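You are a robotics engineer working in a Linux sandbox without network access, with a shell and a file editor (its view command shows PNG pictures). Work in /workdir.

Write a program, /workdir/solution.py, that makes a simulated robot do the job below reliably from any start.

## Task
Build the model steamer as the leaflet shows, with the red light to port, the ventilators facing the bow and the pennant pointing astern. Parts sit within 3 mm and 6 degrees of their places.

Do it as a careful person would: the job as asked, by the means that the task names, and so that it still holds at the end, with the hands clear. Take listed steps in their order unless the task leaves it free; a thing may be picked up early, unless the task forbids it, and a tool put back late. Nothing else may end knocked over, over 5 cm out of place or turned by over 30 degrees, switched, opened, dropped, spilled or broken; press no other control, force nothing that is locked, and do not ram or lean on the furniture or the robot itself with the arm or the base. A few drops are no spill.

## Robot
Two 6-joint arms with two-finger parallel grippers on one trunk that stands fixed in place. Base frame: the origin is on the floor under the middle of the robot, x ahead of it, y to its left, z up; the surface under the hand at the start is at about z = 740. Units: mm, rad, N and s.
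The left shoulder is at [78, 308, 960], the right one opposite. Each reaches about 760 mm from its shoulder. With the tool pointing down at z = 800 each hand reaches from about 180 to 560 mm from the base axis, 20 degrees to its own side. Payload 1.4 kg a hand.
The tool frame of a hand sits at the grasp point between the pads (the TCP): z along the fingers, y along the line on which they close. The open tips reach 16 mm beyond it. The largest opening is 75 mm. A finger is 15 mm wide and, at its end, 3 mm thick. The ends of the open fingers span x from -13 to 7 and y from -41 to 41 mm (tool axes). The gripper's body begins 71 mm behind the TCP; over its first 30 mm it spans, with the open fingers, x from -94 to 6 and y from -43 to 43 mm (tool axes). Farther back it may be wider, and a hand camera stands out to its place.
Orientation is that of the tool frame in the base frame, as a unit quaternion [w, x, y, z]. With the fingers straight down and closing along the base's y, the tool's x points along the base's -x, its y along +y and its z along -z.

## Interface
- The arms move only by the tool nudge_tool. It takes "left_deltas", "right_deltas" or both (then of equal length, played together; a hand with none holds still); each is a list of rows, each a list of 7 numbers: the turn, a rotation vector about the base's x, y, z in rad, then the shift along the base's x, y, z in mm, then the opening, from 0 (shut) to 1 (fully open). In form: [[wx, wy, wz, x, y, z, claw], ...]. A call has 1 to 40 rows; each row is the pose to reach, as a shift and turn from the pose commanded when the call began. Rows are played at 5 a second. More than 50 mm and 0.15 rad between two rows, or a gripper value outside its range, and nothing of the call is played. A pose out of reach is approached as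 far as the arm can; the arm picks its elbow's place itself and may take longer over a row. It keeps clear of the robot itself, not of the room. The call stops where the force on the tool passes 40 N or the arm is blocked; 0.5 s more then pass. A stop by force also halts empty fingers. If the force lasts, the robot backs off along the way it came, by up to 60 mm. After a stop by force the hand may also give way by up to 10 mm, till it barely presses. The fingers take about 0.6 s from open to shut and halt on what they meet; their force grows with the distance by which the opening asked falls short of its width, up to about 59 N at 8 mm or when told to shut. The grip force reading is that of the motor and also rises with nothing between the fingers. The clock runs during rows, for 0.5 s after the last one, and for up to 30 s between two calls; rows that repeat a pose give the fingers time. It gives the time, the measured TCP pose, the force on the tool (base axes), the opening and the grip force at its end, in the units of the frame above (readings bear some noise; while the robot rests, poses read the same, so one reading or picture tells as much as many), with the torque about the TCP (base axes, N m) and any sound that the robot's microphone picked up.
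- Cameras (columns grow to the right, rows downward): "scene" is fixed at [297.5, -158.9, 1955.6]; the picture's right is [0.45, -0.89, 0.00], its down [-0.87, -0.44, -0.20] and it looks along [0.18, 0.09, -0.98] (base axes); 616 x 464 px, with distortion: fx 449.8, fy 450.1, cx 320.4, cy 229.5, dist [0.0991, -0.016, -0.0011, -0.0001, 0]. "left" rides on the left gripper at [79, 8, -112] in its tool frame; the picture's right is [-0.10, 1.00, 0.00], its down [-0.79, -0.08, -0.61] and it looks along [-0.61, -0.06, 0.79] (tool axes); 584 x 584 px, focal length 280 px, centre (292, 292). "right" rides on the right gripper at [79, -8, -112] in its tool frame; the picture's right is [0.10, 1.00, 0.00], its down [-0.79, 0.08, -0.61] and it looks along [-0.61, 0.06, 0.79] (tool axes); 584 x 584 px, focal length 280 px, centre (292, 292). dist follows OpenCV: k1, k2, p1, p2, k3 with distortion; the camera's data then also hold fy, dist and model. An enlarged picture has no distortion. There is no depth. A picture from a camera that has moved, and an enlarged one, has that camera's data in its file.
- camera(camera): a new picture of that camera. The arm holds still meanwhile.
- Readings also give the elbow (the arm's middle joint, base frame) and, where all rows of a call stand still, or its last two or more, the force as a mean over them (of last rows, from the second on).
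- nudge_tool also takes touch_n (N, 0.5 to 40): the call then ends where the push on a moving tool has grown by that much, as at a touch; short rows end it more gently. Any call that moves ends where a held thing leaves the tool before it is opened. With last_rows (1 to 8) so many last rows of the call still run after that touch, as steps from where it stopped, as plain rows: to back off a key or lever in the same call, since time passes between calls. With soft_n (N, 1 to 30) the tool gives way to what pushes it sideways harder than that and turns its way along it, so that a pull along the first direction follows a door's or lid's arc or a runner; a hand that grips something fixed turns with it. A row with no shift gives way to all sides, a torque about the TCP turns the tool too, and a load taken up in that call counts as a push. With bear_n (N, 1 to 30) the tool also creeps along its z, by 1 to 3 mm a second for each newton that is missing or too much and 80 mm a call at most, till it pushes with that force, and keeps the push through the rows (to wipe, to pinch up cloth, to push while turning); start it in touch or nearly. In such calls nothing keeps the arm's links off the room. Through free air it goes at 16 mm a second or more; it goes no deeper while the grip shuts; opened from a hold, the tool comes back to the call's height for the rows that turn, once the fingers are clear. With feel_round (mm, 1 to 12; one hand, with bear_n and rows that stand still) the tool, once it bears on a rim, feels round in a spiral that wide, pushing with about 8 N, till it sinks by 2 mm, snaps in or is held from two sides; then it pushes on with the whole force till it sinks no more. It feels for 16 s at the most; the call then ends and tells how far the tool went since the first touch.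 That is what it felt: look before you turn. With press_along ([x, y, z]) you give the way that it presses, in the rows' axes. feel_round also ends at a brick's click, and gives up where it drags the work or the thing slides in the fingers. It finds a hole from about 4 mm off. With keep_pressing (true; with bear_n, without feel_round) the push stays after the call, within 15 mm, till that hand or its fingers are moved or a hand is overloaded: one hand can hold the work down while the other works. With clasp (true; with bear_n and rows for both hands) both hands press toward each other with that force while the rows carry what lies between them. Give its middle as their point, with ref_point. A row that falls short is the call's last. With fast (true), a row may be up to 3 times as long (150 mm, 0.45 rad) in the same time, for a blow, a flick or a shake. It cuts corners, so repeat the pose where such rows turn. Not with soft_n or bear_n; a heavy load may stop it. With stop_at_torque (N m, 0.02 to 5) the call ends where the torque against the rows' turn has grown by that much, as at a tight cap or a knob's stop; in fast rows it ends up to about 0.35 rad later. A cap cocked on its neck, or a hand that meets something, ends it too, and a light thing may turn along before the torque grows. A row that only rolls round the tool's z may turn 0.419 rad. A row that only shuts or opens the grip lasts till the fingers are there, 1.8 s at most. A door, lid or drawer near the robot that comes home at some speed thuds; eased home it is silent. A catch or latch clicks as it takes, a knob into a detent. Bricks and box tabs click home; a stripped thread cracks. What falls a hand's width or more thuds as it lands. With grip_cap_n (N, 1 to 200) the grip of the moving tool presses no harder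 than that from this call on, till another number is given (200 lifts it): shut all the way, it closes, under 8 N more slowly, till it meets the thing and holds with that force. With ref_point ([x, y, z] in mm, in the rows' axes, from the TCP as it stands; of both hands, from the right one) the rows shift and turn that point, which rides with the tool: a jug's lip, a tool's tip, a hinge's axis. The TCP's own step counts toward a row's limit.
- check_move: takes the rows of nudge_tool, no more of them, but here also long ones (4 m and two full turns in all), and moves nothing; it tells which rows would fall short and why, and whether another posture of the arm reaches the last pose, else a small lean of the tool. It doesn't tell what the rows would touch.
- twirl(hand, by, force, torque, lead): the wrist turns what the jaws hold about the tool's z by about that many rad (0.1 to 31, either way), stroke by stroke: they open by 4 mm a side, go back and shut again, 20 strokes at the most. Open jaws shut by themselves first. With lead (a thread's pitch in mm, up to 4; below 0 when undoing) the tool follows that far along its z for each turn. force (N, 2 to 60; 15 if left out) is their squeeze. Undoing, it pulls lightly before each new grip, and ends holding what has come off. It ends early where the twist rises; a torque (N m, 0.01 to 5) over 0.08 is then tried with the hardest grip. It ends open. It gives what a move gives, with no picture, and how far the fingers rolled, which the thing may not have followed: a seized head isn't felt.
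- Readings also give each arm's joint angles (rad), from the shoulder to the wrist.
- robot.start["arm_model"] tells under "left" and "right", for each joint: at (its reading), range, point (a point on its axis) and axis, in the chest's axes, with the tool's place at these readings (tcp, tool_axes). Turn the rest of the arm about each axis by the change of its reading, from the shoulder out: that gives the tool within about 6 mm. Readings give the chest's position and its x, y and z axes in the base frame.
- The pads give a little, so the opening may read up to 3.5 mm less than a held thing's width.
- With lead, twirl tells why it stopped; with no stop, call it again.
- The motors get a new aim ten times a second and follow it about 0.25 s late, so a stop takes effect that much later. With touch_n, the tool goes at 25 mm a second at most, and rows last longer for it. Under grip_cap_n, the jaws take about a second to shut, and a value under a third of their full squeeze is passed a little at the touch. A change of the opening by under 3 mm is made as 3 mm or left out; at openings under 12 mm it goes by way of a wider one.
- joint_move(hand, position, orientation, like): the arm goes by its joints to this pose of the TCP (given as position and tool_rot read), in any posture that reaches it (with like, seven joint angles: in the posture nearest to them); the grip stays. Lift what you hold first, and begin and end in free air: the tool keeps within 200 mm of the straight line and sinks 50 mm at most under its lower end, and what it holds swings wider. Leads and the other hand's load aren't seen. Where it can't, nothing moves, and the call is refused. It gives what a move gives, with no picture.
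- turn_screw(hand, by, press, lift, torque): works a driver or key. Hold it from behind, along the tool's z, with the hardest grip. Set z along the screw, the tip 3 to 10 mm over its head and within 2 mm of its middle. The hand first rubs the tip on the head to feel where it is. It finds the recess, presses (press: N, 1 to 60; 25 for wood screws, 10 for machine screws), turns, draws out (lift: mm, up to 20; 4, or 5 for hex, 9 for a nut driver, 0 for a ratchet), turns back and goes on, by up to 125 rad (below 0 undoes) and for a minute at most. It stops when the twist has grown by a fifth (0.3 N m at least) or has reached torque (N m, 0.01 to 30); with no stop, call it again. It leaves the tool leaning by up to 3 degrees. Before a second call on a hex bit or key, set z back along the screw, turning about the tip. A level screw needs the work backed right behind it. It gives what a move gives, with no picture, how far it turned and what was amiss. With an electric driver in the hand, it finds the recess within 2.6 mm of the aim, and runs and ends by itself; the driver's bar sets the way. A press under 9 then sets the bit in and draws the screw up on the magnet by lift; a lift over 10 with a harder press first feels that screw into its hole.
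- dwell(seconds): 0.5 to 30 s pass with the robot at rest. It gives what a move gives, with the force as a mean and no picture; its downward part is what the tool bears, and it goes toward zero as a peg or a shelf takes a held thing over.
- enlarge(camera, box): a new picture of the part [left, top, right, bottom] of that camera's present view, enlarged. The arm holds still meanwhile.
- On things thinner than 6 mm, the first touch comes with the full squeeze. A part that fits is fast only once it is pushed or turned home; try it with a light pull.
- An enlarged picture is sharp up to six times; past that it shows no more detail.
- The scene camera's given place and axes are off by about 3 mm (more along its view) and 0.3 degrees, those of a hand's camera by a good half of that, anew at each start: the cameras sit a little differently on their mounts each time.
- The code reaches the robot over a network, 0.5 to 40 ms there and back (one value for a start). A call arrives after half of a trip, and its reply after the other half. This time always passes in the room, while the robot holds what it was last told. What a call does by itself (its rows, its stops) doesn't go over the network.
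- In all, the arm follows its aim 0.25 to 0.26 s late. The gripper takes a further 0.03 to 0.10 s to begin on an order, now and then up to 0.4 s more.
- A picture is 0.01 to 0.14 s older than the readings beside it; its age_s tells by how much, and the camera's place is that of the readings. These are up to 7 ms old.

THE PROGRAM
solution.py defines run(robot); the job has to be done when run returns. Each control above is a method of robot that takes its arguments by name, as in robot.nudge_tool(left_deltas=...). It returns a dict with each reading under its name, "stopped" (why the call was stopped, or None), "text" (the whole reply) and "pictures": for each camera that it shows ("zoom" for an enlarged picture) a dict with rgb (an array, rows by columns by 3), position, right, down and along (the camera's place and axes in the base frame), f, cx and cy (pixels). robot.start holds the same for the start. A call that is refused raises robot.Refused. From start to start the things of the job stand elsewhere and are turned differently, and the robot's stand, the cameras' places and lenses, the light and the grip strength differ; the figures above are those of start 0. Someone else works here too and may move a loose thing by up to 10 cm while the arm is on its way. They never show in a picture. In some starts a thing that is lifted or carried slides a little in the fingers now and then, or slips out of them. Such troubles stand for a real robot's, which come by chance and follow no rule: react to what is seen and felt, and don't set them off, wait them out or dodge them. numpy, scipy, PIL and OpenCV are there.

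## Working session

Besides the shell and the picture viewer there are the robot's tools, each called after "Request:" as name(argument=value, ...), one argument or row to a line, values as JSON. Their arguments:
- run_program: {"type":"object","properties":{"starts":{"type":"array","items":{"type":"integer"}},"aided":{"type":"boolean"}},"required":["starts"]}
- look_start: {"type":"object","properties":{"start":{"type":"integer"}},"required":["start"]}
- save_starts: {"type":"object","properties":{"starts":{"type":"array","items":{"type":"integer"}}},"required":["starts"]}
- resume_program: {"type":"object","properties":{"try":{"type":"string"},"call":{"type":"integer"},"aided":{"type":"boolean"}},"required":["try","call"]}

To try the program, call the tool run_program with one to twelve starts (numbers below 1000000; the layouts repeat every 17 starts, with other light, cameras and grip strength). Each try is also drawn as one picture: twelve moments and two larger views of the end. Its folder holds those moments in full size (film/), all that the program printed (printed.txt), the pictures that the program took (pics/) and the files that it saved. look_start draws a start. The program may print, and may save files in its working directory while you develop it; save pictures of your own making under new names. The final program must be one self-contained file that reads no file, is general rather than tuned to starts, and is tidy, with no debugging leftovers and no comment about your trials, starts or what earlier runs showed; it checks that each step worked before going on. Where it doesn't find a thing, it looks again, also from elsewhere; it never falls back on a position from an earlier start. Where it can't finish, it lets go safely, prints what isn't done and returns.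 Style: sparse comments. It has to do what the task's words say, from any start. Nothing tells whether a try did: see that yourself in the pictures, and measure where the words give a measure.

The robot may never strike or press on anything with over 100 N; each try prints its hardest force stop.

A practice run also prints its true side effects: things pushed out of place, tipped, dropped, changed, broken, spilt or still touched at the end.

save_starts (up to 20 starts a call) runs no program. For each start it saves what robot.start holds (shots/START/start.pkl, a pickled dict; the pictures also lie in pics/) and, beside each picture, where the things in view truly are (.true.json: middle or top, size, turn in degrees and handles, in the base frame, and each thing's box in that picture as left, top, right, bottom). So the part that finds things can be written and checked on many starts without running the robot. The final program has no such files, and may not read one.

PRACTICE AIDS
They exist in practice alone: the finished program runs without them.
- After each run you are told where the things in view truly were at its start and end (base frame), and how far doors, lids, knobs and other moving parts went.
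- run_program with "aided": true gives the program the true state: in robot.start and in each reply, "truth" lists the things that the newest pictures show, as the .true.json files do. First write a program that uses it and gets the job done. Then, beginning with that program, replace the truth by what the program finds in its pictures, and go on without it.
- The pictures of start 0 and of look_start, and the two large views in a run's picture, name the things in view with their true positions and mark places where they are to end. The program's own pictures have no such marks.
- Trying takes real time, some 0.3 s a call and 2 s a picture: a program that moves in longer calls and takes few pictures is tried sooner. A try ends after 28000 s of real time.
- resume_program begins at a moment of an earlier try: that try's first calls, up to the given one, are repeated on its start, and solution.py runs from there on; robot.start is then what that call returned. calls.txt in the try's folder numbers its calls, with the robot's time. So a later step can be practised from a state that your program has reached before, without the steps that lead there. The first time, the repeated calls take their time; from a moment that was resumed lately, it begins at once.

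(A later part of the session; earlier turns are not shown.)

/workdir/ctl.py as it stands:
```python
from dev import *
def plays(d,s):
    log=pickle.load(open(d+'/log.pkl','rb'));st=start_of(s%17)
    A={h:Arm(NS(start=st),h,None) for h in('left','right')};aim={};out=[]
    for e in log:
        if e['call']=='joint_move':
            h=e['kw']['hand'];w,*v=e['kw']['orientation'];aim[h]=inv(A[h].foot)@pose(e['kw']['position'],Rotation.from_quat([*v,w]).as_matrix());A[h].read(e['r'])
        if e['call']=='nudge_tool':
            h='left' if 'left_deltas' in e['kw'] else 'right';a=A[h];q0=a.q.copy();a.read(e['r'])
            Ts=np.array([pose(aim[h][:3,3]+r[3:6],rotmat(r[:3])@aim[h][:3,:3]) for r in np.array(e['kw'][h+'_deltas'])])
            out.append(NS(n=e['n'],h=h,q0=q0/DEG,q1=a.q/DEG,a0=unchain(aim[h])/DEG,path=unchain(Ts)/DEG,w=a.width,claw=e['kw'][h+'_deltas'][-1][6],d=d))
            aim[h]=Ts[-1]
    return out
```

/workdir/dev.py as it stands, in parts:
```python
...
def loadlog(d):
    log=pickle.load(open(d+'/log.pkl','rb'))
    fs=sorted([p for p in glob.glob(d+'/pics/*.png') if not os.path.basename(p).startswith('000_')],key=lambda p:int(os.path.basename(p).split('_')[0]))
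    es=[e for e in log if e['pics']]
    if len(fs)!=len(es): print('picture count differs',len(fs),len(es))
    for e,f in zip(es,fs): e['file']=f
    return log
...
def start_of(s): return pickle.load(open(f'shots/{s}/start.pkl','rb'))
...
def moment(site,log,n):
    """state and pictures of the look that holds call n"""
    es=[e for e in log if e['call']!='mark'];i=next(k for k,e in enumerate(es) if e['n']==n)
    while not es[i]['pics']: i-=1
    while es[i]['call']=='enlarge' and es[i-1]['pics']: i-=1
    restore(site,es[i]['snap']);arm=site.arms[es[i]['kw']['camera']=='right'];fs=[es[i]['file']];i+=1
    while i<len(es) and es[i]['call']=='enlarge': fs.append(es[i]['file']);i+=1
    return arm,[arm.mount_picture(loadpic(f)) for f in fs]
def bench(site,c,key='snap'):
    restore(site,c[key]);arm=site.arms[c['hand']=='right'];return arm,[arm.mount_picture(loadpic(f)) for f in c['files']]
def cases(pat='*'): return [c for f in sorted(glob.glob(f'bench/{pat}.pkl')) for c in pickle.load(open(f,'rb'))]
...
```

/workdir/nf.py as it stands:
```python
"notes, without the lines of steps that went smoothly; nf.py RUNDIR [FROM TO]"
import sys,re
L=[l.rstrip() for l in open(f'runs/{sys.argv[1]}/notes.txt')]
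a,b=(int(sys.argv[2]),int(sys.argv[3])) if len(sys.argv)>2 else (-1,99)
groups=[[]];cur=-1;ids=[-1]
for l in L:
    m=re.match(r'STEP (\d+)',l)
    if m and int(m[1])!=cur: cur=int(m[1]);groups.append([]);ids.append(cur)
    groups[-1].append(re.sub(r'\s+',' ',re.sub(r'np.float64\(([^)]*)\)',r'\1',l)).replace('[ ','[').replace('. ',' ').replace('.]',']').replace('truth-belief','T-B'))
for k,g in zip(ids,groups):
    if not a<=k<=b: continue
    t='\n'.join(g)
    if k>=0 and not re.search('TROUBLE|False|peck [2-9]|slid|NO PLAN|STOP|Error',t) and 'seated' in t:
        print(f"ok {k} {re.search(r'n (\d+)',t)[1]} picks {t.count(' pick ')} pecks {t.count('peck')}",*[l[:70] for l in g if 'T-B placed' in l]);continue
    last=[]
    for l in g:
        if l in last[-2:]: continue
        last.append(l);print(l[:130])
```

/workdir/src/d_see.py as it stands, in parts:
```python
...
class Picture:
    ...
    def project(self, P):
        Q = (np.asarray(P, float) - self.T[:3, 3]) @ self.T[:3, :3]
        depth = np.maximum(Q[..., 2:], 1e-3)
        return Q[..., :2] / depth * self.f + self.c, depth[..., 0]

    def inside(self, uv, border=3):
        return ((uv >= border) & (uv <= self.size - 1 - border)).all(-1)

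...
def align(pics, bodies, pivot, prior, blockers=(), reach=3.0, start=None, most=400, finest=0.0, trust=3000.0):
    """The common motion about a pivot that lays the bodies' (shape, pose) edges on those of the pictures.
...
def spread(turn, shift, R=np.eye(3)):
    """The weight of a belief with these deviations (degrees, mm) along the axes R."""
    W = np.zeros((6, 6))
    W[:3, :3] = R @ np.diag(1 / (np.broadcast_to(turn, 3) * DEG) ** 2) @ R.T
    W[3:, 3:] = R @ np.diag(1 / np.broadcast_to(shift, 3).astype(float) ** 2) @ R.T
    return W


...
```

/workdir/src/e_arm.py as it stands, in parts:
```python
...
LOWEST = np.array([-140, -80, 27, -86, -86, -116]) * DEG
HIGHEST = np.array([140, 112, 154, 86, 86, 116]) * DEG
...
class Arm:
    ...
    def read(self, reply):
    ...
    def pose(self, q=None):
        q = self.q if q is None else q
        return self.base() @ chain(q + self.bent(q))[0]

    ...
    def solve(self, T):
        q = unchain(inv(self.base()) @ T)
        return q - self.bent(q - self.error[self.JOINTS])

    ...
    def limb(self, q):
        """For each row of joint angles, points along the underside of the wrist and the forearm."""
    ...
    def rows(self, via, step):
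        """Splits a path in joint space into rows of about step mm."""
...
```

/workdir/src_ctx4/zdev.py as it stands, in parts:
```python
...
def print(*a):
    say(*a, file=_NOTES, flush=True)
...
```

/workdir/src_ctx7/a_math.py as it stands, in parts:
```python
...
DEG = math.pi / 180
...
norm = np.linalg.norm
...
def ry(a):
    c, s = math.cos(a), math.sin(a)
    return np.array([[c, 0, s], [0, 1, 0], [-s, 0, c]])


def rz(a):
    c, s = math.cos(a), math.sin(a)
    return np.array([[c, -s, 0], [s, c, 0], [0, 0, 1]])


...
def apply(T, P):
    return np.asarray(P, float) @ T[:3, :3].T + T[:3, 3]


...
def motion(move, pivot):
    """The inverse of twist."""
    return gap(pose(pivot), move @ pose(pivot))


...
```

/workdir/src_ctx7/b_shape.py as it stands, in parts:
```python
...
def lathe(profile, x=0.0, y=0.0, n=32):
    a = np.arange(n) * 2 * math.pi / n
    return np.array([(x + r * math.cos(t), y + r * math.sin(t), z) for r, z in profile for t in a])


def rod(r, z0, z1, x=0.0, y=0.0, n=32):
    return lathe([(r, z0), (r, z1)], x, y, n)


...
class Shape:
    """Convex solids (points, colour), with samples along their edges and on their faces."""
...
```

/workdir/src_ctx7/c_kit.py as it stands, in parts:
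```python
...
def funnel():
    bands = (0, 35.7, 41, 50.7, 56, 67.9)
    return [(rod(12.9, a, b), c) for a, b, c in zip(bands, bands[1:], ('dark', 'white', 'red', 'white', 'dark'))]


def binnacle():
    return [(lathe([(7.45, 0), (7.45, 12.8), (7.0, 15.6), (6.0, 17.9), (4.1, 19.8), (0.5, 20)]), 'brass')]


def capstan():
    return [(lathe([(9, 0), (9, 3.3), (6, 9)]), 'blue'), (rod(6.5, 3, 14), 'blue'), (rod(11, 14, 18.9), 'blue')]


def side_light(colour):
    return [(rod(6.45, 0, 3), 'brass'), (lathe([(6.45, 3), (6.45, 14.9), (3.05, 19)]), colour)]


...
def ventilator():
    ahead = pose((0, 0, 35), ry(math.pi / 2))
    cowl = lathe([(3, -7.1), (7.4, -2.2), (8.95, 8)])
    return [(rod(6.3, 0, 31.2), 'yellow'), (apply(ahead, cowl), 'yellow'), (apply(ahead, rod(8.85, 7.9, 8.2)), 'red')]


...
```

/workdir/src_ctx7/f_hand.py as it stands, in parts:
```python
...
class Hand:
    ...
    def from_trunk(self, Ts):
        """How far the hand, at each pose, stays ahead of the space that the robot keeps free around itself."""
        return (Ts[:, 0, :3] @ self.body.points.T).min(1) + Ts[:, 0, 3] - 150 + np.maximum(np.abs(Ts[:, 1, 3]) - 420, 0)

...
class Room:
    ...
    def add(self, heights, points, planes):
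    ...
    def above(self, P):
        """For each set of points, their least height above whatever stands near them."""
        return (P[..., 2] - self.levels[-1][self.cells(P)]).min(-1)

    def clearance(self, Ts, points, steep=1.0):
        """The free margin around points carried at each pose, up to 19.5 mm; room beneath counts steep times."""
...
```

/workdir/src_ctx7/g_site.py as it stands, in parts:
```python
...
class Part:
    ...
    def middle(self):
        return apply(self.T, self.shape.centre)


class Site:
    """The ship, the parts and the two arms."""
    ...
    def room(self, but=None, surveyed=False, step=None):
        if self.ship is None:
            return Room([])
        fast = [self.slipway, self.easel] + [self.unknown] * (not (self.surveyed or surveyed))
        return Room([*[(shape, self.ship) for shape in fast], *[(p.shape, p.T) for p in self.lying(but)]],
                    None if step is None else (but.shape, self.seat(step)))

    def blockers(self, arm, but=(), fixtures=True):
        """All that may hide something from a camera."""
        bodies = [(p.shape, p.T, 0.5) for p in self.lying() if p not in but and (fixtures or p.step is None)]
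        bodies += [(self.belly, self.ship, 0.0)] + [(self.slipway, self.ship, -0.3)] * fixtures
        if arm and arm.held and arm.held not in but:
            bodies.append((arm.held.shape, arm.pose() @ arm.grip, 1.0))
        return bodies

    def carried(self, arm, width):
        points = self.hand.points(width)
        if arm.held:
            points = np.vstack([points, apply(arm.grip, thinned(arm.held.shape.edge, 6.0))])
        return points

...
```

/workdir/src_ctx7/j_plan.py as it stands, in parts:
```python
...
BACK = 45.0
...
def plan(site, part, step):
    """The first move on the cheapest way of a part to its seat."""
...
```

View /workdir/v/m.png

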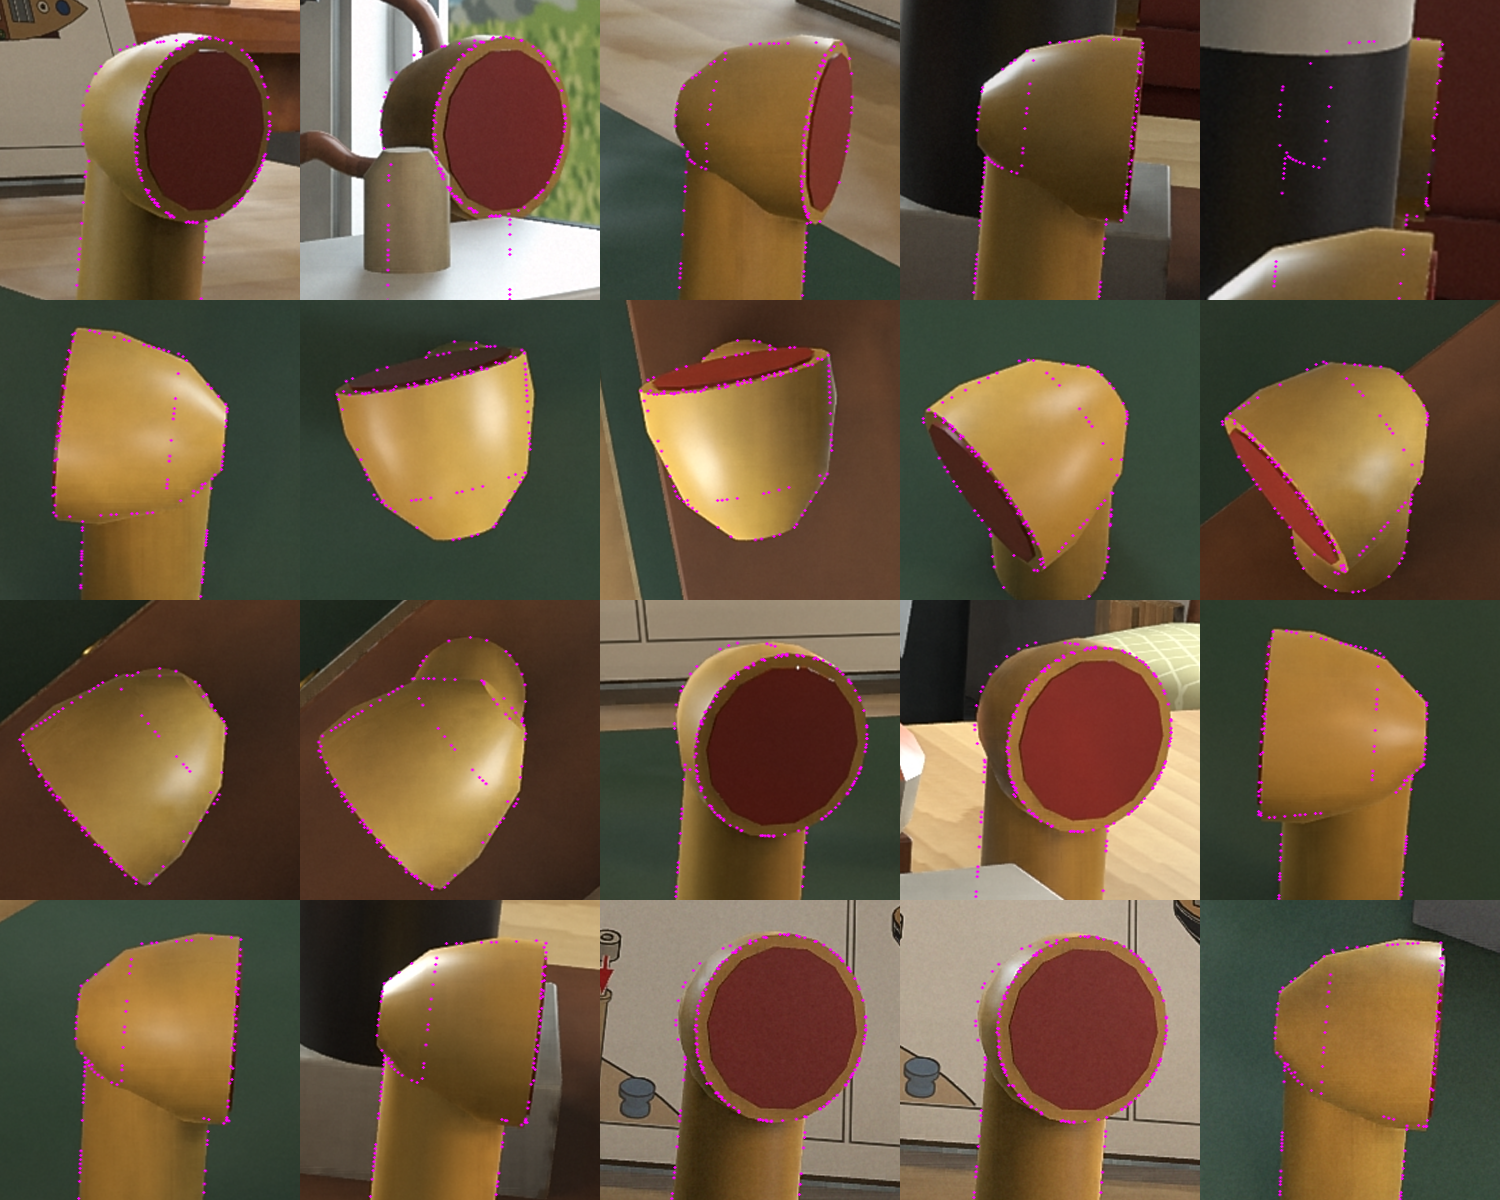

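```bash
cd /workdir; export OMP_NUM_THREADS=1 OPENBLAS_NUM_THREADS=1; python3 - <<'E'
import pickle
T=pickle.load(open('truth.pkl','rb'))
seen=set()
for t in T[0]+T[1]:
    if t['name'] not in seen: seen.add(t['name']);print(t['name'],t.get('size'),t['centre'][2],end=' | ')
E
cat > t65.py <<'E'
"refines a model's numbers on the benchmark close-ups: t65 NAME"
from dev import *
site=Site(NS(start=start_of(0)));name=sys.argv[1]
def vent(r,h,zc,r0,x0,r1,x1,r2,x2,r3,x3,rd,xd):
    A=pose((0,0,zc),ry(math.pi/2))
    return [(rod(r,0,h),'yellow'),(apply(A,lathe([(r0,x0),(r1,x1),(r2,x2),(r3,x3)],n=16)),'yellow'),(apply(A,rod(rd,x3-.2,xd,n=16)),'red')]
def light(r,hb,r1,h1,r2,h2): return [(rod(r,0,hb),'brass'),(lathe([(r1,hb),(r1,h1),(r2,h2)]),'green')]
def binn(r,h,r1,h1,r2,h2,r3,h3): return [(lathe([(r,0),(r,h),(r1,h1),(r2,h2),(r3,h3)]),'brass')]
def caps(r,h,r1,h1,r2,r3,h3,h4): return [(lathe([(r,0),(r,h),(r1,h1)]),'blue'),(rod(r2,3,h3),'blue'),(rod(r3,h3,h4),'blue')]
def fun(r,a,b,c,d,e):
    bands=(0,a,b,c,d,e);return [(rod(r,a,b),'dark') for a,b in zip(bands,bands[1:])]
B={'ventilator':(vent,[6.3,31.2,35,3,-7.1,7,-3,9,4,9,8,7.9,8.35]),'light':(light,[6.45,3,6.45,14.9,3.05,19]),'binnacle':(binn,[7.45,12.8,7,15.6,5.8,18,3.5,20]),
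   'capstan':(caps,[9,3.3,6,9,6.5,11,14,18.9]),'funnel':(fun,[12.9,35.7,41,50.7,56,67.9])}
build,par=B[name];par=np.array(par,float);C=[]
for c in cases('017*'):
    if not c['ok'] or c['run'].endswith('t0') or c['what']=='held': continue
    for t in c['truth']:
        if name not in t['name'] or t['tilt']>1 or name not in str(c['marks'].get('refit',{}).get('name',c['pick'] and c['pick']['name'])): continue
        arm,pics=bench(site,c);k=site.kinds[t['name']];R=rz(t['yaw']);T=pose(t['centre']-R@k.shape.centre,R);uv,d=pics[1].project(t['centre'])
        if not pics[1].inside(uv,120): continue
        bl=site.blockers(arm,[min([p for p in site.parts if p.name==t['name']],key=lambda p:norm(p.middle()-t['centre']))])
        f=align(pics[1:],[(k.shape,T)],t['centre'],spread(.7,1),bl,3,trust=600)
        if f.support>.5 and f.count>100: C.append((pics[1],T,t['centre'],bl,motion(f.move,t['centre'])))
def score(shape): return np.mean([align([p],[(shape,T)],c,spread(.5,.8),bl,.4,x,3000,trust=400).support for p,T,c,bl,x in C])
print(name,len(C),'old',round(score(site.kinds[t if (t:=name) in site.kinds else 'green light'].shape),3))
best=score(Shape(build(*par),.4));print(round(best,3))
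for step in (.4,.15,.06):
    for i in range(len(par)):
        for s in (1,-1):
            moved=False
            for _ in range(5):
                q=par.copy();q[i]+=s*step;v=score(Shape(build(*q),.4))
                if v>best+.0015: best,par,moved=v,q,True
                else: break
            if moved: break
print(name,round(best,3),par.round(2))
E
(python3 t65.py ventilator; python3 t65.py capstan) & (python3 t65.py light; python3 t65.py binnacle; python3 t65.py funnel); wait
```

```text
long saloon [150.0, 56.0, 28.0] 764.0 | boat deck [170.0, 98.0, 36.0] 768.0 | wheelhouse [30.0, 44.0, 38.0] 759.0 | stern cabin [28.0, 44.0, 22.0] 761.0 | funnel [26.0, 26.0, 68.0] 774.0 | brass binnacle [15.0, 15.0, 20.0] 760.0 | capstan [22.0, 21.0, 19.0] 759.0 | red side light [13.0, 13.0, 19.0] 759.0 | cowl ventilator [15.0, 18.0, 44.0] 772.0 | lifeboat [66.0, 20.0, 22.0] 761.0 | hatch cover [34.0, 46.0, 16.0] 758.0 | green side light [13.0, 13.0, 19.0] 749.0 | foremast [14.0, 14.0, 153.0] 826.0 | light 13 old 0.82
0.82
light 0.853 [ 6.51  2.94  6.51 14.96  3.05 19.  ]
binnacle 8 old 0.605
0.636
binnacle 0.697 [ 7.45 12.99  6.54 15.6   5.8  18.    3.35 20.  ]
ventilator 20 old 0.655
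0.779
ventilator 0.839 [ 6.24 32.4  35.    3.   -7.1   6.85 -3.    9.    3.85  9.09  8.    7.75  8.35]
funnel 10 old 0.763
0.765
funnel 0.88 [12.96 35.85 40.94 50.85 55.94 67.9 ]
capstan 8 old 0.854
0.851
capstan 0.866 [ 9.06  3.3   6.15  9.4   6.5  11.   13.91 18.9 ]
```

```bash
cd /workdir; export OMP_NUM_THREADS=1 OPENBLAS_NUM_THREADS=1; python3 - <<'E'
p='src/c_kit.py';s=open(p).read()
s=s.replace('''    bands = (0, 35.7, 41, 50.7, 56, 67.9)
    return [(rod(12.9, a, b), c)''','''    bands = (0, 35.9, 41, 50.9, 56, 67.9)
    return [(rod(12.96, a, b), c)''')
s=s.replace("lathe([(7.45, 0), (7.45, 12.8), (7.0, 15.6), (6.0, 17.9), (4.1, 19.8), (0.5, 20)])","lathe([(7.47, 0), (7.47, 13), (5.8, 18), (3.35, 20)])")
s=s.replace("[(lathe([(9, 0), (9, 3.3), (6, 9)]), 'blue'), (rod(6.5, 3, 14), 'blue'), (rod(11, 14, 18.9), 'blue')]","[(lathe([(9.05, 0), (9.05, 3.3), (6.15, 9.4)]), 'blue'), (rod(6.5, 3, 13.9), 'blue'), (rod(11, 13.9, 18.9), 'blue')]")
s=s.replace("[(rod(6.45, 0, 3), 'brass'), (lathe([(6.45, 3), (6.45, 14.9), (3.05, 19)]), colour)]","[(rod(6.5, 0, 3), 'brass'), (lathe([(6.5, 3), (6.5, 15), (3.05, 19)]), colour)]")
s=s.replace('''    cowl = lathe([(3, -7.1), (7.4, -2.2), (8.95, 8)])
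    return [(rod(6.3, 0, 31.2), 'yellow'), (apply(ahead, cowl), 'yellow'), (apply(ahead, rod(8.85, 7.9, 8.2)), 'red')]''','''    cowl, mouth = lathe([(3, -7.1), (6.85, -3), (9, 3.9), (9.05, 8)], n=16), rod(7.75, 7.8, 8.35, n=16)
    return [(rod(6.25, 0, 32), 'yellow'), (apply(ahead, cowl), 'yellow'), (apply(ahead, mouth), 'red')]''')
open(p,'w').write(s)
E
python3 nf.py 017_start16 15 18 | cut -c1-120 | head -70; python3 nf.py 017_start2 15 17 | cut -c1-120 | head -40; cat t34.py dry2.py
```

```text
ok 15 798 picks 1 pecks 1
ok 16 827 picks 1 pecks 1
STEP 17 n 861 pick flagstaff r w6 t2>0 ln0 e132/138 fr18/18 c15 ->[230 -240 0]t0
 travel lack 3.2
STEP 17 n 871 hold flagstaff r w6 t3>3 ln-1 e136/136 fr20/20 c0 ->[230 -240 0]t0
 travel lack 2.7
 slid [0.45 3.17 0.31 1.43 0.04 -2.5 ]
STEP 17 n 874 hold flagstaff r w6 t0>0 ln-0 e138/138 fr17/17 c0 ->[230 -240 0]t0
 peck 0 n3 F1.5 s0.0 lead 20 land [-0.3 -0 ] rot [-0.8 -1 -0.9] h 27 -> [-3.1 0.7 12.9]
 in drop 0.0 h -3.8 seen [-0.7 -0 -0.1 -2.7 -0.6 -3.9]
STEP 17 n 889 pick flagstaff l w6 t66>66 ln0 e56/72 fr20/20 c10
STEP 17 n 903 hold flagstaff l w6 t58>58 ln0 e70/70 fr20/20 c3
 slid [-3.58 5.29 -1.71 3.89 0.23 -3.4 ]
STEP 17 n 906 hold flagstaff l w6 t63>63 ln0 e65/65 fr20/20 c4
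 slid [-2.99 0.87 -1.48 -0.08 0.07 -1.31]
STEP 17 n 909 hold flagstaff l w6 t64>64 ln3 e64/64 fr20/20 c5
 peck 0 n6 F2.5 s1.6 lead 16 land [-0.9 0.1] rot [-0.4 -2.3 -2 ] h 19 -> [-1.4 -3.2 14.4]
 peck 1 n6 F1.5 s0.0 lead 16 land [0.9 -0.2] rot [-0.6 -4.3 -1.7] h 19 -> [-0.1 -0 14.3]
 peck 2 n6 F1.5 s1.6 lead 16 land [0 0.4] rot [-0.5 -4.7 -0.5] h 17 -> [0.6 -1.4 13.9]
 peck 3 n4 F1.5 s1.6 lead 16 land [-0 -1.6] rot [1.6 -1 1.2] h 24 -> [-1.8 -4.1 13.8]
 peck 4 n6 F2.5 s1.6 lead 16 land [-0.3 2.1] rot [2.7 -1.7 2.3] h 22 -> [-0.2 -0 14 ]
 peck 5 n6 F2.5 s1.6 lead 16 land [0.3 1.2] rot [2.5 -3.1 2.4] h 17 -> [0.1 -0.1 13.9]
 peck 6 n1 F2.5 s1.6 lead 16 land [-0.8 -2 ] rot [-0.2 -0.8 -1.1] h 24 -> [-1.8 -4 13.8]
 peck 7 n6 F1.5 s0.8 lead 16 land [0 -1.1] rot [-0.1 -2.2 -0.9] h 19 -> [-1.1 -3.9 13.5]
 peck 8 n6 F2.5 s1.6 lead 16 land [0.5 1.9] rot [0.8 -1.7 1 ] h 16 -> [0.6 -0.6 13.4]
 in drop 0.0 h 11.4 seen [11.2 -1.3 2.1 2.8 5.9 10.2]
STEP 17 n 992 hold flagstaff l w6 t74>76 ln3 e70/67 fr0/20 c13
 peck 0 n6 F1.5 s1.6 lead 16 land [0.4 0.1] rot [0.2 -2.6 0.1] h 21 -> [-0 -4.5 15.5]
 peck 1 n6 F2.5 s0.0 lead 16 land [-0.1 -0.3] rot [0 -1.6 1.6] h 18 -> [0.1 -1 15.3]
 peck 2 n6 F1.5 s0.0 lead 16 land [-0.9 1.7] rot [0.5 -1.8 2.3] h 18 -> [-2 0.4 15.1]
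 peck 3 n1 F2.5 s1.6 lead 16 land [-0.4 -1.3] rot [-0.3 -0.7 -0.6] h 23 -> [-1.3 -5.2 14.4]
 peck 4 n6 F2.5 s1.6 lead 16 land [-0.4 1.4] rot [0.7 -0.5 1.2] h 21 -> [-1 -1.8 15 ]
 peck 5 n6 F1.5 s0.0 lead 16 land [2.2 1 ] rot [0.5 -1 2.3] h 19 -> [1.6 0.3 14.5]
STEP 17 n 1046 hold flagstaff l w6 t77>88 ln0 e67/118 fr0/20 c19 ->[-208 0 69]t0
 slid [0.25 2.77 0.11 2.43 0.19 -5.59]
STEP 17 n 1049 hold flagstaff l w6 t90>90 ln-0 e118/118 fr20/20 c8 ->[-208 0 69]t0
 peck 0 n1 F1.5 s0.8 lead 16 land [0.3 -0.2] rot [-0.6 -0.7 1 ] h 24 -> [-0.3 0.7 6.6]
 in drop 0.0 h -5.4 seen [-3.5 -1.9 -0.5 2 -4.7 -5 ]
 peck 1 n6 F1.5 s0.8 lead 16 land [-0.3 0.3] rot [-1.9 -1.1 0.6] h 23 -> [0.5 -0.4 15 ]
 peck 2 n6 F2.5 s0.0 lead 16 land [0.4 -0.7] rot [-2.3 -1.3 0.5] h 23 -> [1.5 -1 15.2]
STEP 17 n 1080 hold flagstaff l w6 t82>82 ln0 e116/116 fr20/20 c6 ->[-208 0 69]t0
 peck 0 n2 F1.5 s0.0 lead 16 land [0.4 -0.1] rot [-0.2 -0.4 0.9] h 23 -> [1.8 -0.5 15.7]
 peck 1 n1 F2.5 s0.8 lead 16 land [-0.2 0.2] rot [-0 -0.5 0.8] h 24 -> [0.3 -0.9 15.7]
 peck 2 n2 F2.5 s1.6 lead 16 land [-0.7 0.8] rot [0.3 -1.2 0.5] h 22 -> [0.3 0.3 15.7]
Traceback (most recent call last):
 File "solution.py", line 2262, in run
 (globals().get('main') or _run)(robot)
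 ~~~~~~~~~~~~~~~~~~~~~~~~~~~~~~~^^^^^^^
 File "solution.py", line 2197, in run
 do_step(site, step)
 ~~~~~~~^^^^^^^^^^^^
 File "solution.py", line 2185, in do_step
 place(site, move) if holder else pick(site, move)
 ~~~~~^^^^^^^^^^^^
 File "solution.py", line 2020, in place
 if not insert(site, move, planned):
 ~~~~~~^^^^^^^^^^^^^^^^^^^^^
 File "solution.py", line 1966, in insert
 arm.trim(arm.grip, shifted(goal, UP * (lead - 1) + slope * 9 + aside), within, 6)
 ~~~~~~~~^^^^^^^^^^^^^^^^^^^^^^^^^^^^^^^^^^^^^^^^^^^^^^^^^^^^^^^^^^^^^^^^^^^^^^^^^
 File "solution.py", line 879, in trim
 self.follow([self.q + dq], 8.0)
 ~~~~~~~~~~~^^^^^^^^^^^^^^^^^^^^
 File "solution.py", line 838, in follow
 self.play(self.rows([self.aim, *ahead, ahead[-1], via[-1]], 47.0), opening)
 ~~~~~~~~~^^^^^^^^^^^^^^^^^^^^^^^^^^^^^^^^^^^^^^^^^^^^^^^^^^^^^^^^^^^^^^^^^^
 File "solution.py", line 802, in play
 reply = self.robot.nudge_tool(**{self.hand + '_deltas': rows}, **options)
 File "solution.py", line 2233, in call
 if s.n > CAP: raise SystemError('too many calls')
STEP 15 n 637 pick foremast r w10 t36>36 ln0 e140/71 fr20/20 c1
TROUBLE 638 no free way
STEP 15 n 638 pick foremast r w10 t36>36 ln0 e140/71 fr20/20 c1
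STEP 16 n 638 pick mainmast r w10 t54>54 ln0 e139/57 fr20/20 c7
STEP 16 n 649 hold mainmast r w10 t55>55 ln0 e62/62 fr20/20 c5
 slid [0.4 2.12 0.34 0.59 0.3 -3.43]
STEP 16 n 652 hold mainmast r w10 t57>57 ln0 e66/66 fr20/20 c4
 slid [-0.84 -6.89 -0.71 -0.4 -0.07 6.43]
STEP 16 n 655 hold mainmast r w10 t53>53 ln0 e56/56 fr20/20 c10
 slid [0.85 7.63 0.65 0.7 0.02 -7.48]
STEP 16 n 658 hold mainmast r w10 t55>55 ln0 e59/59 fr20/20 c4
 slid [-1.36 -3.16 -1.24 -0.69 -0.15 3.95]
STEP 16 n 661 hold mainmast r w10 t55>55 ln0 e60/60 fr20/20 c5
 peck 0 n6 F1.5 s0.8 lead 20 land [-0.3 -0.5] rot [-0.7 -0.2 0.6] h 21 -> [0.6 0.2 9 ]
 in drop 0.0 h -0.4 seen [-1.4 1.4 -1.5 -0.4 -0.9 -0.8]
 seated mainmast True sup 0.94 n 312 [-0.5 0.3 -2.6 0.1 -0.1 -1.7]
STEP 17 n 681 pick flagstaff r w6 t35>36 ln0 e123/75 fr12/20 c20 ->[145 0 65]t0
 changed [-0.02 0.6 -6.51] [-0.79 -7.19 -2.96]
STEP 17 n 684 pick flagstaff r w6 t23>24 ln0 e125/58 fr12/20 c19 ->[145 0 65]t0
STEP 17 n 694 hold flagstaff r w6 t20>20 ln-3 e53/53 fr20/20 c8 ->[145 0 65]t0
 slid [0.78 9.08 0.5 5.73 -0.54 -7.81]
STEP 17 n 697 hold flagstaff r w6 t25>25 ln0 e61/61 fr20/20 c2 ->[145 0 65]t0
 peck 0 n2 F1.5 s0.8 lead 20 land [0.5 0.4] rot [-0.4 -0.6 0.7] h 28 -> [-0.6 -0.3 7.9]
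 in drop 0.0 h -4.8 seen [-2.8 1.8 0.7 -2.5 -3.2 -4.8]
 peck 1 n6 F1.5 s1.6 lead 20 land [-0.1 0.1] rot [-2 1.1 0.8] h 26 -> [-2.8 -2 6.5]
 in drop 0.0 h -0.4 seen [6.2 -6.3 0.2 5.4 5.7 1.2]
 peck 2 n6 F2.5 s0.8 lead 20 land [-0.8 -0.9] rot [4.8 -6.4 0.5] h 22 -> [-1.5 -0.7 18.2]
 peck 3 n6 F2.5 s0.0 lead 20 land [0.8 0.6] rot [-2.7 1.4 -0.1] h 25 -> [-0.3 -0.2 7.4]
 in drop 0.0 h -2.7 seen [-1.6 1.2 0.9 -1.9 1 -3.1]
STEP 17 n 745 pick flagstaff r w6 t72>72 ln0 e127/68 fr8/12 c11
 refit [(0.18, 0.19, 2393), (0.63, 0.25, 2004), (0.62, 0.23, 1724), (0.64, 0.11, 3212)]
TROUBLE 748 the flagstaff is not where it was
look_around: missing []
STEP 17 n 752 pick flagstaff r w6 t29>54 ln0 e53/79 fr20/20 c24 ->[145 0 65]t0
 refit [(-1.0, 0.36, -3468)]
TROUBLE 755 the flagstaff is not where it was
look_around: missing []
STEP 17 n 759 pick flagstaff r w6 t37>72 ln0 e50/67 fr20/12 c27 ->[-208 0 69]t0
 refit [(-0.05, 0.84, 4801), (0.04, 0.12, 1081), (0.31, 0.24, 2052), (0.29, 0.18, 1574)]
TROUBLE 762 the flagstaff is not where it was
from dev import *
site=Site(NS(start=start_of(0)))
TR=pickle.load(open('truth.pkl','rb'))
def setup(s):
    V=pickle.load(open(f'views/{s}.pkl','rb'));site.ship=V['true'];site.surveyed=True
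    site.parts=[p for p in (true_part(site,t) for t in TR[s]) if p]
    for p in site.parts:
        if p.tilt>60:
            R=rz(yaw_of(p.T))@[r for r in p.kind.rests if abs(r[2,2])<.5][0][:3,:3]
            p.T=laid(p.kind,R[None],p.centre[:2],site.room(but=p) if 0 else Room([(site.slipway,site.ship)]))[0]
    have=[p.name for p in site.parts]
    for n,h in RACK_HOLES.items():
        if n not in have: site.parts.append(Part(n,site.kinds[n],site.ship@pose(h)))
        for p in site.parts:
            if p.name==n: p.T=site.ship@pose(h)
    if 'lamp' not in have: site.parts.append(Part('lamp',site.kinds['lamp'],site.ship@pose((-390,80,-10))))
def describe(m):
    G=m.grasp;a=m.arm
    T0=m.start.T@G;T1=m.goal.T@G
    return f"{a.hand[0]} w{m.width:.0f} t{180-tilt_of(T0)/DEG:.0f}>{180-tilt_of(T1)/DEG:.0f} ln{math.asin(T1[2,1])/DEG:.0f} e{a.solve(T0)[2]/DEG:.0f}/{a.solve(T1)[2]/DEG:.0f} fr{m.start.free:.0f}/{m.goal.free:.0f} c{m.cost:.0f}"+('' if m.goal.station.step is not None else f' ->{apply(inv(site.ship),m.goal.T[:3,3]).round()}t{tilt_of(m.goal.T)/DEG:.0f}')
def route(name,step):
    out=[];worst=0;site.stopovers[name]=0
    for n in range(5):
        ms=[m for m in (plan(site,p,step) for p in site.parts if p.name==name and p.step is None) if m]
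        if not ms: out.append('NO PLAN');worst=99;break
        m=min(ms,key=lambda m:m.cost);out.append(describe(m));m.part.T=m.goal.station.after.T;worst=max(worst,m.cost);site.stopovers[name]+=1
        if m.goal.station.step is not None: m.part.step=step;break
    if not ms:
        p=[p for p in site.parts if p.name==name and p.step is None]
        if p: p[0].T=site.seat(step);p[0].step=step
    return worst,out
if __name__=='__main__':
  for s in map(int,sys.argv[2:]):
    setup(s);print('START',s);t0=time.time();n=0
    for step,row in enumerate(LEAFLET):
        t=time.time();worst,out=route(row[0],step);n+=len(out)
        if worst>float(sys.argv[1]): print(f' {row[0]:12s} {time.time()-t:3.0f}s',' | '.join(out),flush=True)
    print('  moves',n,'%.0fs'%(time.time()-t0))
"kinematic dry run of the job with the vision stubbed out"
import sys
exec(open('t34.py').read().split("if __name__")[0].replace("from dev import *",open('dev.py').read()).replace("def describe(m)","def describe(site,m)"))
RNG=np.random.default_rng(0)
class Fake:
    class Refused(Exception): pass
    def __init__(s):
        s.start=start_of(0);s.a={h:Arm(s,h,None) for h in('left','right')};s.t=0;s.n=0;s.w=10
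    def rd(s):
        r=dict(s.start);r['t']=s.t;s.n+=1;r['stopped']=None
        for h,a in s.a.items():
            j=a.q;sd=-a.side;T=a.foot@chain(j)[0]
            r[h+'_joint angles']=[sd*j[0],j[1],0,j[2],j[3],sd*j[4]+np.pi/2,sd*j[5]]
            r[h+'_position']=list(T[:3,3]);q=Rotation.from_matrix(T[:3,:3]).as_quat();r[h+'_tool_rot']=[q[3],*q[:3]];r[h+'_grip_width']=a.width
        return r
    def nudge_tool(s,**kw):
        for h,A in s.a.items():
            if h+'_deltas' in kw:
                a=np.array([[0]*7]+kw[h+'_deltas']);assert len(a)<=41 and np.isfinite(a).all()
                assert np.linalg.norm(np.diff(a[:,3:6],axis=0),axis=1).max()<=50
                assert np.linalg.norm(np.diff(a[:,:3],axis=0),axis=1).max()<=.15
                T=chain(A.aim)[0];T[:3,3]+=a[-1,3:6];T[:3,:3]=Rotation.from_rotvec(a[-1,:3]).as_matrix()@T[:3,:3];A.aim=unchain(T);A.q=A.aim+RNG.normal(0,.1*DEG,6);A.width=a[-1,6]*75 or s.w
                s.t+=.3+.2*len(a)
        return s.rd()
    def joint_move(s,hand,position,orientation,like):
        w,x,y,z=orientation;A=s.a[hand];A.q=A.aim=unchain(inv(A.foot)@pose(position,Rotation.from_quat([x,y,z,w]).as_matrix()));return s.rd()
    def dwell(s,**kw): return s.rd()
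    def camera(s,camera): return dict(stopped=None,pictures={camera:s.start['pictures'][camera]})
    def enlarge(s,camera,box): return dict(stopped=None,pictures={'zoom':s.start['pictures'][camera]})
robot=Fake();site=Site(robot);setup(int(sys.argv[1]))
def orient(*a): return True
def refit(*a): pass
def find_held(*a): return True
def aim_at(site,arm,station,goal): return goal
def seated(site,arm,pics,part,step): part.step=step;return True
_pick=pick
def pick(site,move): robot.w=move.width;return _pick(site,move)
for step in range(int(sys.argv[2])): do_step(site,step)
print(robot.n,robot.t)
```

```bash
cd /workdir; export OMP_NUM_THREADS=1 OPENBLAS_NUM_THREADS=1; cat t50.py; python3 t50.py runs/017_start16 910 945
```

```text
from dev import *
from ctl import plays
d=sys.argv[1];a,b=int(sys.argv[2]),int(sys.argv[3])
log=pickle.load(open(d+'/log.pkl','rb'))
st=start_of(int(d.split('start')[1])%17)
def qof(r,hand):
    j,s=r[hand+'_joint angles'],-(1 if hand=='left' else -1)
    return np.array([s*j[0],j[1],j[3],j[4],s*(j[5]-math.pi/2),s*j[6]])
arms={h:Arm(NS(start=st),h,None) for h in('left','right')}
for e in log:
    if e['call']=='joint_move':
        A=arms[e['kw']['hand']];w,x,y,z=e['kw']['orientation'];A.aim=unchain(inv(A.foot)@pose(e['kw']['position'],Rotation.from_quat([x,y,z,w]).as_matrix()));A.read(e['r'])
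    if e['call']=='nudge_tool':
        h='left' if 'left_deltas' in e['kw'] else 'right';A=arms[h];T=chain(A.aim)[0];q0=A.q.copy()
        qs=np.array([unchain(pose(T[:3,3]+r[3:6],rotmat(r[:3])@T[:3,:3])) for r in np.array(e['kw'][h+'_deltas'])])
        A.read(e['r']);A.aim=qs[-1]
        if a<=e['n']<=b:
            ext=qs[np.abs(qs-q0).argmax(0),np.arange(6)]-q0
            print(e['n'],len(qs),'want',(qs[-1]-q0)/DEG,'got',(A.q-q0)/DEG,'dp',(chain(A.q)[0]-chain(q0)[0])[:3,3].round(1),'F',np.round(e['r'][h+'_ft_force']),('q',(A.q/DEG).round()) if e['n']==a else '')
910 7 want [ 0.44  1.22 -1.29  3.93  1.57  7.72] got [ 0.2   0.35 -0.17  2.43  1.31  7.03] dp [-2.4  0.1 -0.6] F [-1. -1. -0.] ('q', array([-10.,  48.,  59.,  61.,  62.,  80.]))
913 5 want [ 0.23  1.64  0.57 -0.36  0.42  1.44] got [-0.17  1.09  1.4  -0.85  0.28  1.07] dp [ -2.9  -1.5 -14.9] F [3. 1. 0.] 
916 5 want [ 0.   -0.    0.   -0.   -0.98  1.63] got [-0.02  0.01  0.93 -0.59 -1.08  1.22] dp [ 0.1  2.1 -6.6] F [ 1. -0. -0.] 
917 4 want [ 0.   -0.64  0.   -0.   -0.    0.76] got [-0.01 -0.17  0.37 -0.41  0.03  0.48] dp [ 0.4 -0.2 -0.1] F [ 4. -0.  1.] 
918 4 want [ 0.   -0.66  0.   -0.   -0.    0.  ] got [-0.01 -0.34  0.63 -0.38 -0.02  0.01] dp [-0.9  0.1 -0.1] F [5. 0. 0.] 
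919 4 want [ 0.   -0.64  0.   -0.   -0.    0.41] got [-0.   -0.64  0.66 -0.33 -0.01  0.4 ] dp [-0.6  0.1  2.3] F [-2.  0. -0.] 
920 4 want [ 0.   -0.35  0.   -0.   -0.    0.59] got [ 0.   -0.29  0.72 -0.37  0.01  0.73] dp [-0.8  0.2 -0.8] F [ 0.  0. -0.] 
921 4 want [ 0.   -0.41  0.   -0.82 -0.   -1.37] got [-0.08 -0.22  0.42 -1.01 -0.1  -1.34] dp [ 0.6 -0.7 -0. ] F [1. 1. 0.] 
922 18 want [ 0.    1.22  0.   -0.   -0.    0.  ] got [ 0.03  0.67  0.39 -0.83  0.97 -0.39] dp [-0.3 -1.7 -5. ] F [ 0.  0. -0.] 
923 6 want [ 0.   -1.16  0.   -0.   -0.    0.  ] got [-0.01 -1.13  0.87 -0.78  0.07 -0.28] dp [-0.3 -0.2  5.7] F [6. 1. 1.] 
924 4 want [ 0.   -0.61  0.   -0.   -1.12  0.16] got [ 0.01 -0.38  0.5  -0.43 -1.23  0.06] dp [ 0.9  2.5 -1.7] F [ 7. -0.  1.] 
925 4 want [ 0.   -0.52  0.    0.   -0.    0.  ] got [-0.01 -0.1   0.55 -0.56  0.02  0.03] dp [-0.3 -0.  -1.5] F [-2. -0.  0.] 
926 4 want [ 0.   -0.67  0.   -0.   -0.    0.  ] got [-0.06 -0.39  0.54 -0.55 -0.05 -0.3 ] dp [-0.4 -0.3  0.7] F [-5.  0. -2.] 
927 4 want [ 0.   -0.59  0.   -0.   -0.    0.11] got [ 0.01 -0.45  0.59 -0.55  0.06  0.1 ] dp [-0.1 -0.   1.3] F [-1.  1. -1.] 
928 4 want [ 0.   -0.43  0.   -0.   -0.    0.  ] got [ 0.04 -0.39  0.75 -0.6   0.   -0.11] dp [-0.6  0.5 -0.1] F [1. 1. 1.] 
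929 4 want [ 0.   -0.41  0.   -0.   -0.    0.34] got [-0.02 -0.1   0.28 -0.47  0.    0.24] dp [ 0.6 -0.3 -0.2] F [4. 1. 0.] 
930 11 want [ 0.    1.18  0.   -0.   -0.    0.  ] got [ 0.04  0.41  0.22 -0.13  0.01 -0.25] dp [-0.8  0.5 -4.4] F [1. 1. 1.] 
931 6 want [ 0.   -1.17  0.   -0.   -0.    0.  ] got [-0.02 -0.65  0.43 -0.67  0.07 -0.29] dp [ 0.6 -0.5  3.8] F [5. 0. 0.] 
932 4 want [ 0.   -0.64  0.   -0.   -0.43 -0.81] got [-0.04 -0.49  0.64 -0.64 -0.51 -1.17] dp [-0.7  0.8  0.2] F [ 5. -1. -0.] 
933 4 want [ 0.   -0.49  0.   -0.   -0.    0.19] got [ 0.01 -0.56  0.69 -0.31  0.03 -0.03] dp [-1.3  0.2  1.4] F [-2.  0. -0.] 
934 4 want [ 0.   -0.27  0.   -0.87 -0.   -0.94] got [ 0.03 -0.16  0.41 -1.48 -0.   -0.91] dp [ 2.7 -0.3  0.3] F [ 2.  0. -0.] 
935 4 want [ 0.   -0.31  0.   -0.   -0.   -0.55] got [ 0.14 -0.05  1.02 -0.89  0.02 -0.69] dp [-1.3  1.3 -4.1] F [-5. -0. -1.] 
936 4 want [ 0.   -0.75  0.   -0.   -0.    0.27] got [-0.12 -0.55  0.46 -0.31 -0.01  0.12] dp [-0.8 -0.9  2.4] F [-6. -0. -1.] 
937 4 want [ 0.   -0.44  0.   -0.   -0.    0.46] got [-0.1  -0.08  0.42 -0.49 -0.04  0.48] dp [-0.1 -0.8 -1.1] F [ 0.  0. -0.] 
938 17 want [ 0.    1.01  0.   -0.   -0.    0.  ] got [ 0.01  0.59  0.02 -0.4   0.51  0.09] dp [ 0.3 -1.  -3.6] F [-5. -1.  0.] 
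939 12 want [  0.04   3.97 -10.53  10.22  -0.36  -1.03] got [-0.03  3.58 -9.62  9.46 -0.39 -1.45] dp [ 3.8 -0.3 11.1] F [7. 0. 0.] 
942 5 want [ 0.    0.67  0.   -1.22  2.13  0.62] got [ 0.03  0.2   0.83 -2.23  2.    0.18] dp [ 2.4 -4.3 -0.1] F [5. 0. 1.] 
943 4 want [ 0.  -0.   0.  -0.  -0.  -0.1] got [ 0.    0.03 -0.02 -0.05 -0.01 -0.2 ] dp [ 0.1  0.  -0.2] F [2. 2. 1.] 
944 4 want [ 0.   -0.    0.   -0.   -0.   -0.06] got [-0.   -0.01  0.01  0.01  0.    0.  ] dp [-0.1 -0.  -0. ] F [2. 1. 0.] 
945 4 want [ 0.   -0.    0.   -0.   -0.   -0.02] got [ 0.08  0.03  0.09 -0.01  0.01  0.12] dp [ 0.1  0.7 -0.6] F [-1.  0.  0.] 
```

```bash
cd /workdir; export OMP_NUM_THREADS=1 OPENBLAS_NUM_THREADS=1; cat > t66.py <<'E'
from dev import *
log=loadlog('runs/017_start2');site=Site(NS(start=start_of(2)))
arm,pics=moment(site,log,637)
for p in site.parts:
    if p.name=='stern cabin': p.step=14
part=[p for p in site.parts if p.name=='foremast'][0];m=plan(site,part,15);arm=m.arm
goal=arm.solve(m.start.T@m.grasp@pose((0,0,-BACK)));room=site.room();print(arm.hand,arm.q/DEG,goal/DEG,[ (a.q/DEG).round() for a in site.arms])
points=site.carried(arm,m.start.opening)
for a in (0,14,36,55):
  up=np.array([0,-a,25*(a>30),0,0,0])*DEG
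  qs=np.array(arm.rows([arm.q,np.clip(arm.q+up,LOWEST,HIGHEST),np.clip(goal+up,LOWEST,HIGHEST),goal],40));Ts=np.array([arm.pose(q) for q in qs])
  print(a,room.clearance(Ts,points).round(),site.hand.from_trunk(Ts).round(),room.above(arm.limb(qs)).round(),sep='\n')
E
python3 t66.py
```

```text
right [-65.     0.53  89.68  74.79  -1.11  -2.82] [ 42.7   14.27 135.44  34.61  34.61 -80.59] [array([-20.,  39.,  72.,  39., -12., -16.]), array([-65.,   1.,  90.,  75.,  -1.,  -3.])]
0
[ 20.  20.  20.  20.  20.  20.  20.  20.  20.  20.  20.  20.  20.  20.  20.  20.  15.   4. -10. -12. -24.   2.   2.   2.   0.   0.   4.   4.]
[ 87.  88.  88.  89.  90.  91.  92.  94.  96.  97.  93.  88.  84.  80.  83.  93. 102. 111. 120. 129. 137. 138. 128. 114.  99.  82.  64.  64.]
[423. 413. 403. 393. 383. 373. 363. 353. 343. 323. 242. 263. 222. 223. 215. 206. 134.  91.  82.  73. 109. 207. 198. 190. 181. 183. 175. 175.]
14
[ 20.  20.  20.  20.  20.  20.  20.  20.  20.  20.  20.  20.  20.  20.  20.  20.  20.  20.  20.  20.  20.  20.  20.  16.  10.   2.  -8. -11.   8.   4.   2.   4.]
[ 74.  59.  42.  43.  44.  46.  47.  50.  52.  55.  57.  60.  60.  57.  54.  50.  54.  64.  74.  84.  94. 104. 113. 119. 109.  97.  85.  71.  55.  59.  62.  64.]
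[444. 462. 479. 471. 462. 453. 444. 434. 425. 415. 406. 386. 356. 287. 277. 204. 194. 184. 164. 154. 145. 135. 125. 248. 258. 249. 249. 240. 231. 213. 194. 175.]
36
[20. 20. 20. 20. 20. 20. 20. 20. 20. 20. 20. 20. 20. 20. 20. 20. 20. 20. 20. 20. 20. 20. 20. 20. 20. 20. 20. 20. 20. 20. 20. 20. 20. 12.  8.  2.  0.  4.]
[ 57.  26.  -4. -33. -61. -88. -90. -91. -91. -90. -88. -85. -81. -76. -70. -67. -65. -58. -50. -41. -31. -21. -10.   2.  13.  24.  34.  26.  19.  11.   2.  -9.   4.  16.  29.  41.  53.
  64.]
[430. 435. 436. 435. 431. 425. 418. 411. 403. 396. 389. 381. 374. 366. 358. 350. 343. 335. 327. 319. 311. 303. 295. 287. 279. 271. 263. 256. 248. 241. 233. 226. 223. 218. 211. 201. 189.
 175.]
55
[20. 20. 20. 20. 20. 20. 20. 20. 20. 20. 20. 20. 20. 20. 20. 20. 20. 20. 20. 20. 20. 20. 20. 20. 20. 20. 20. 20. 20. 20. 20. 20. 20. 20. 13.  4.  2.  4.  4.  4.]
[  58.   27.   -4.  -34.  -63.  -91. -117. -127. -133. -138. -140. -141. -138. -133. -127. -121. -113. -103.  -96.  -87.  -77.  -66.  -54.  -42.  -29.  -16.   -4.   -7.  -11.  -16.  -22.
  -29.  -17.   -5.    8.   20.   32.   44.   55.   64.]
[439. 450. 458. 463. 463. 457. 442. 425. 423. 421. 418. 416. 413. 409. 402. 395. 388. 381. 373. 366. 358. 350. 342. 334. 326. 317. 309. 301. 292. 284. 276. 267. 264. 259. 251. 241. 228.
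 213. 195. 175.]
```

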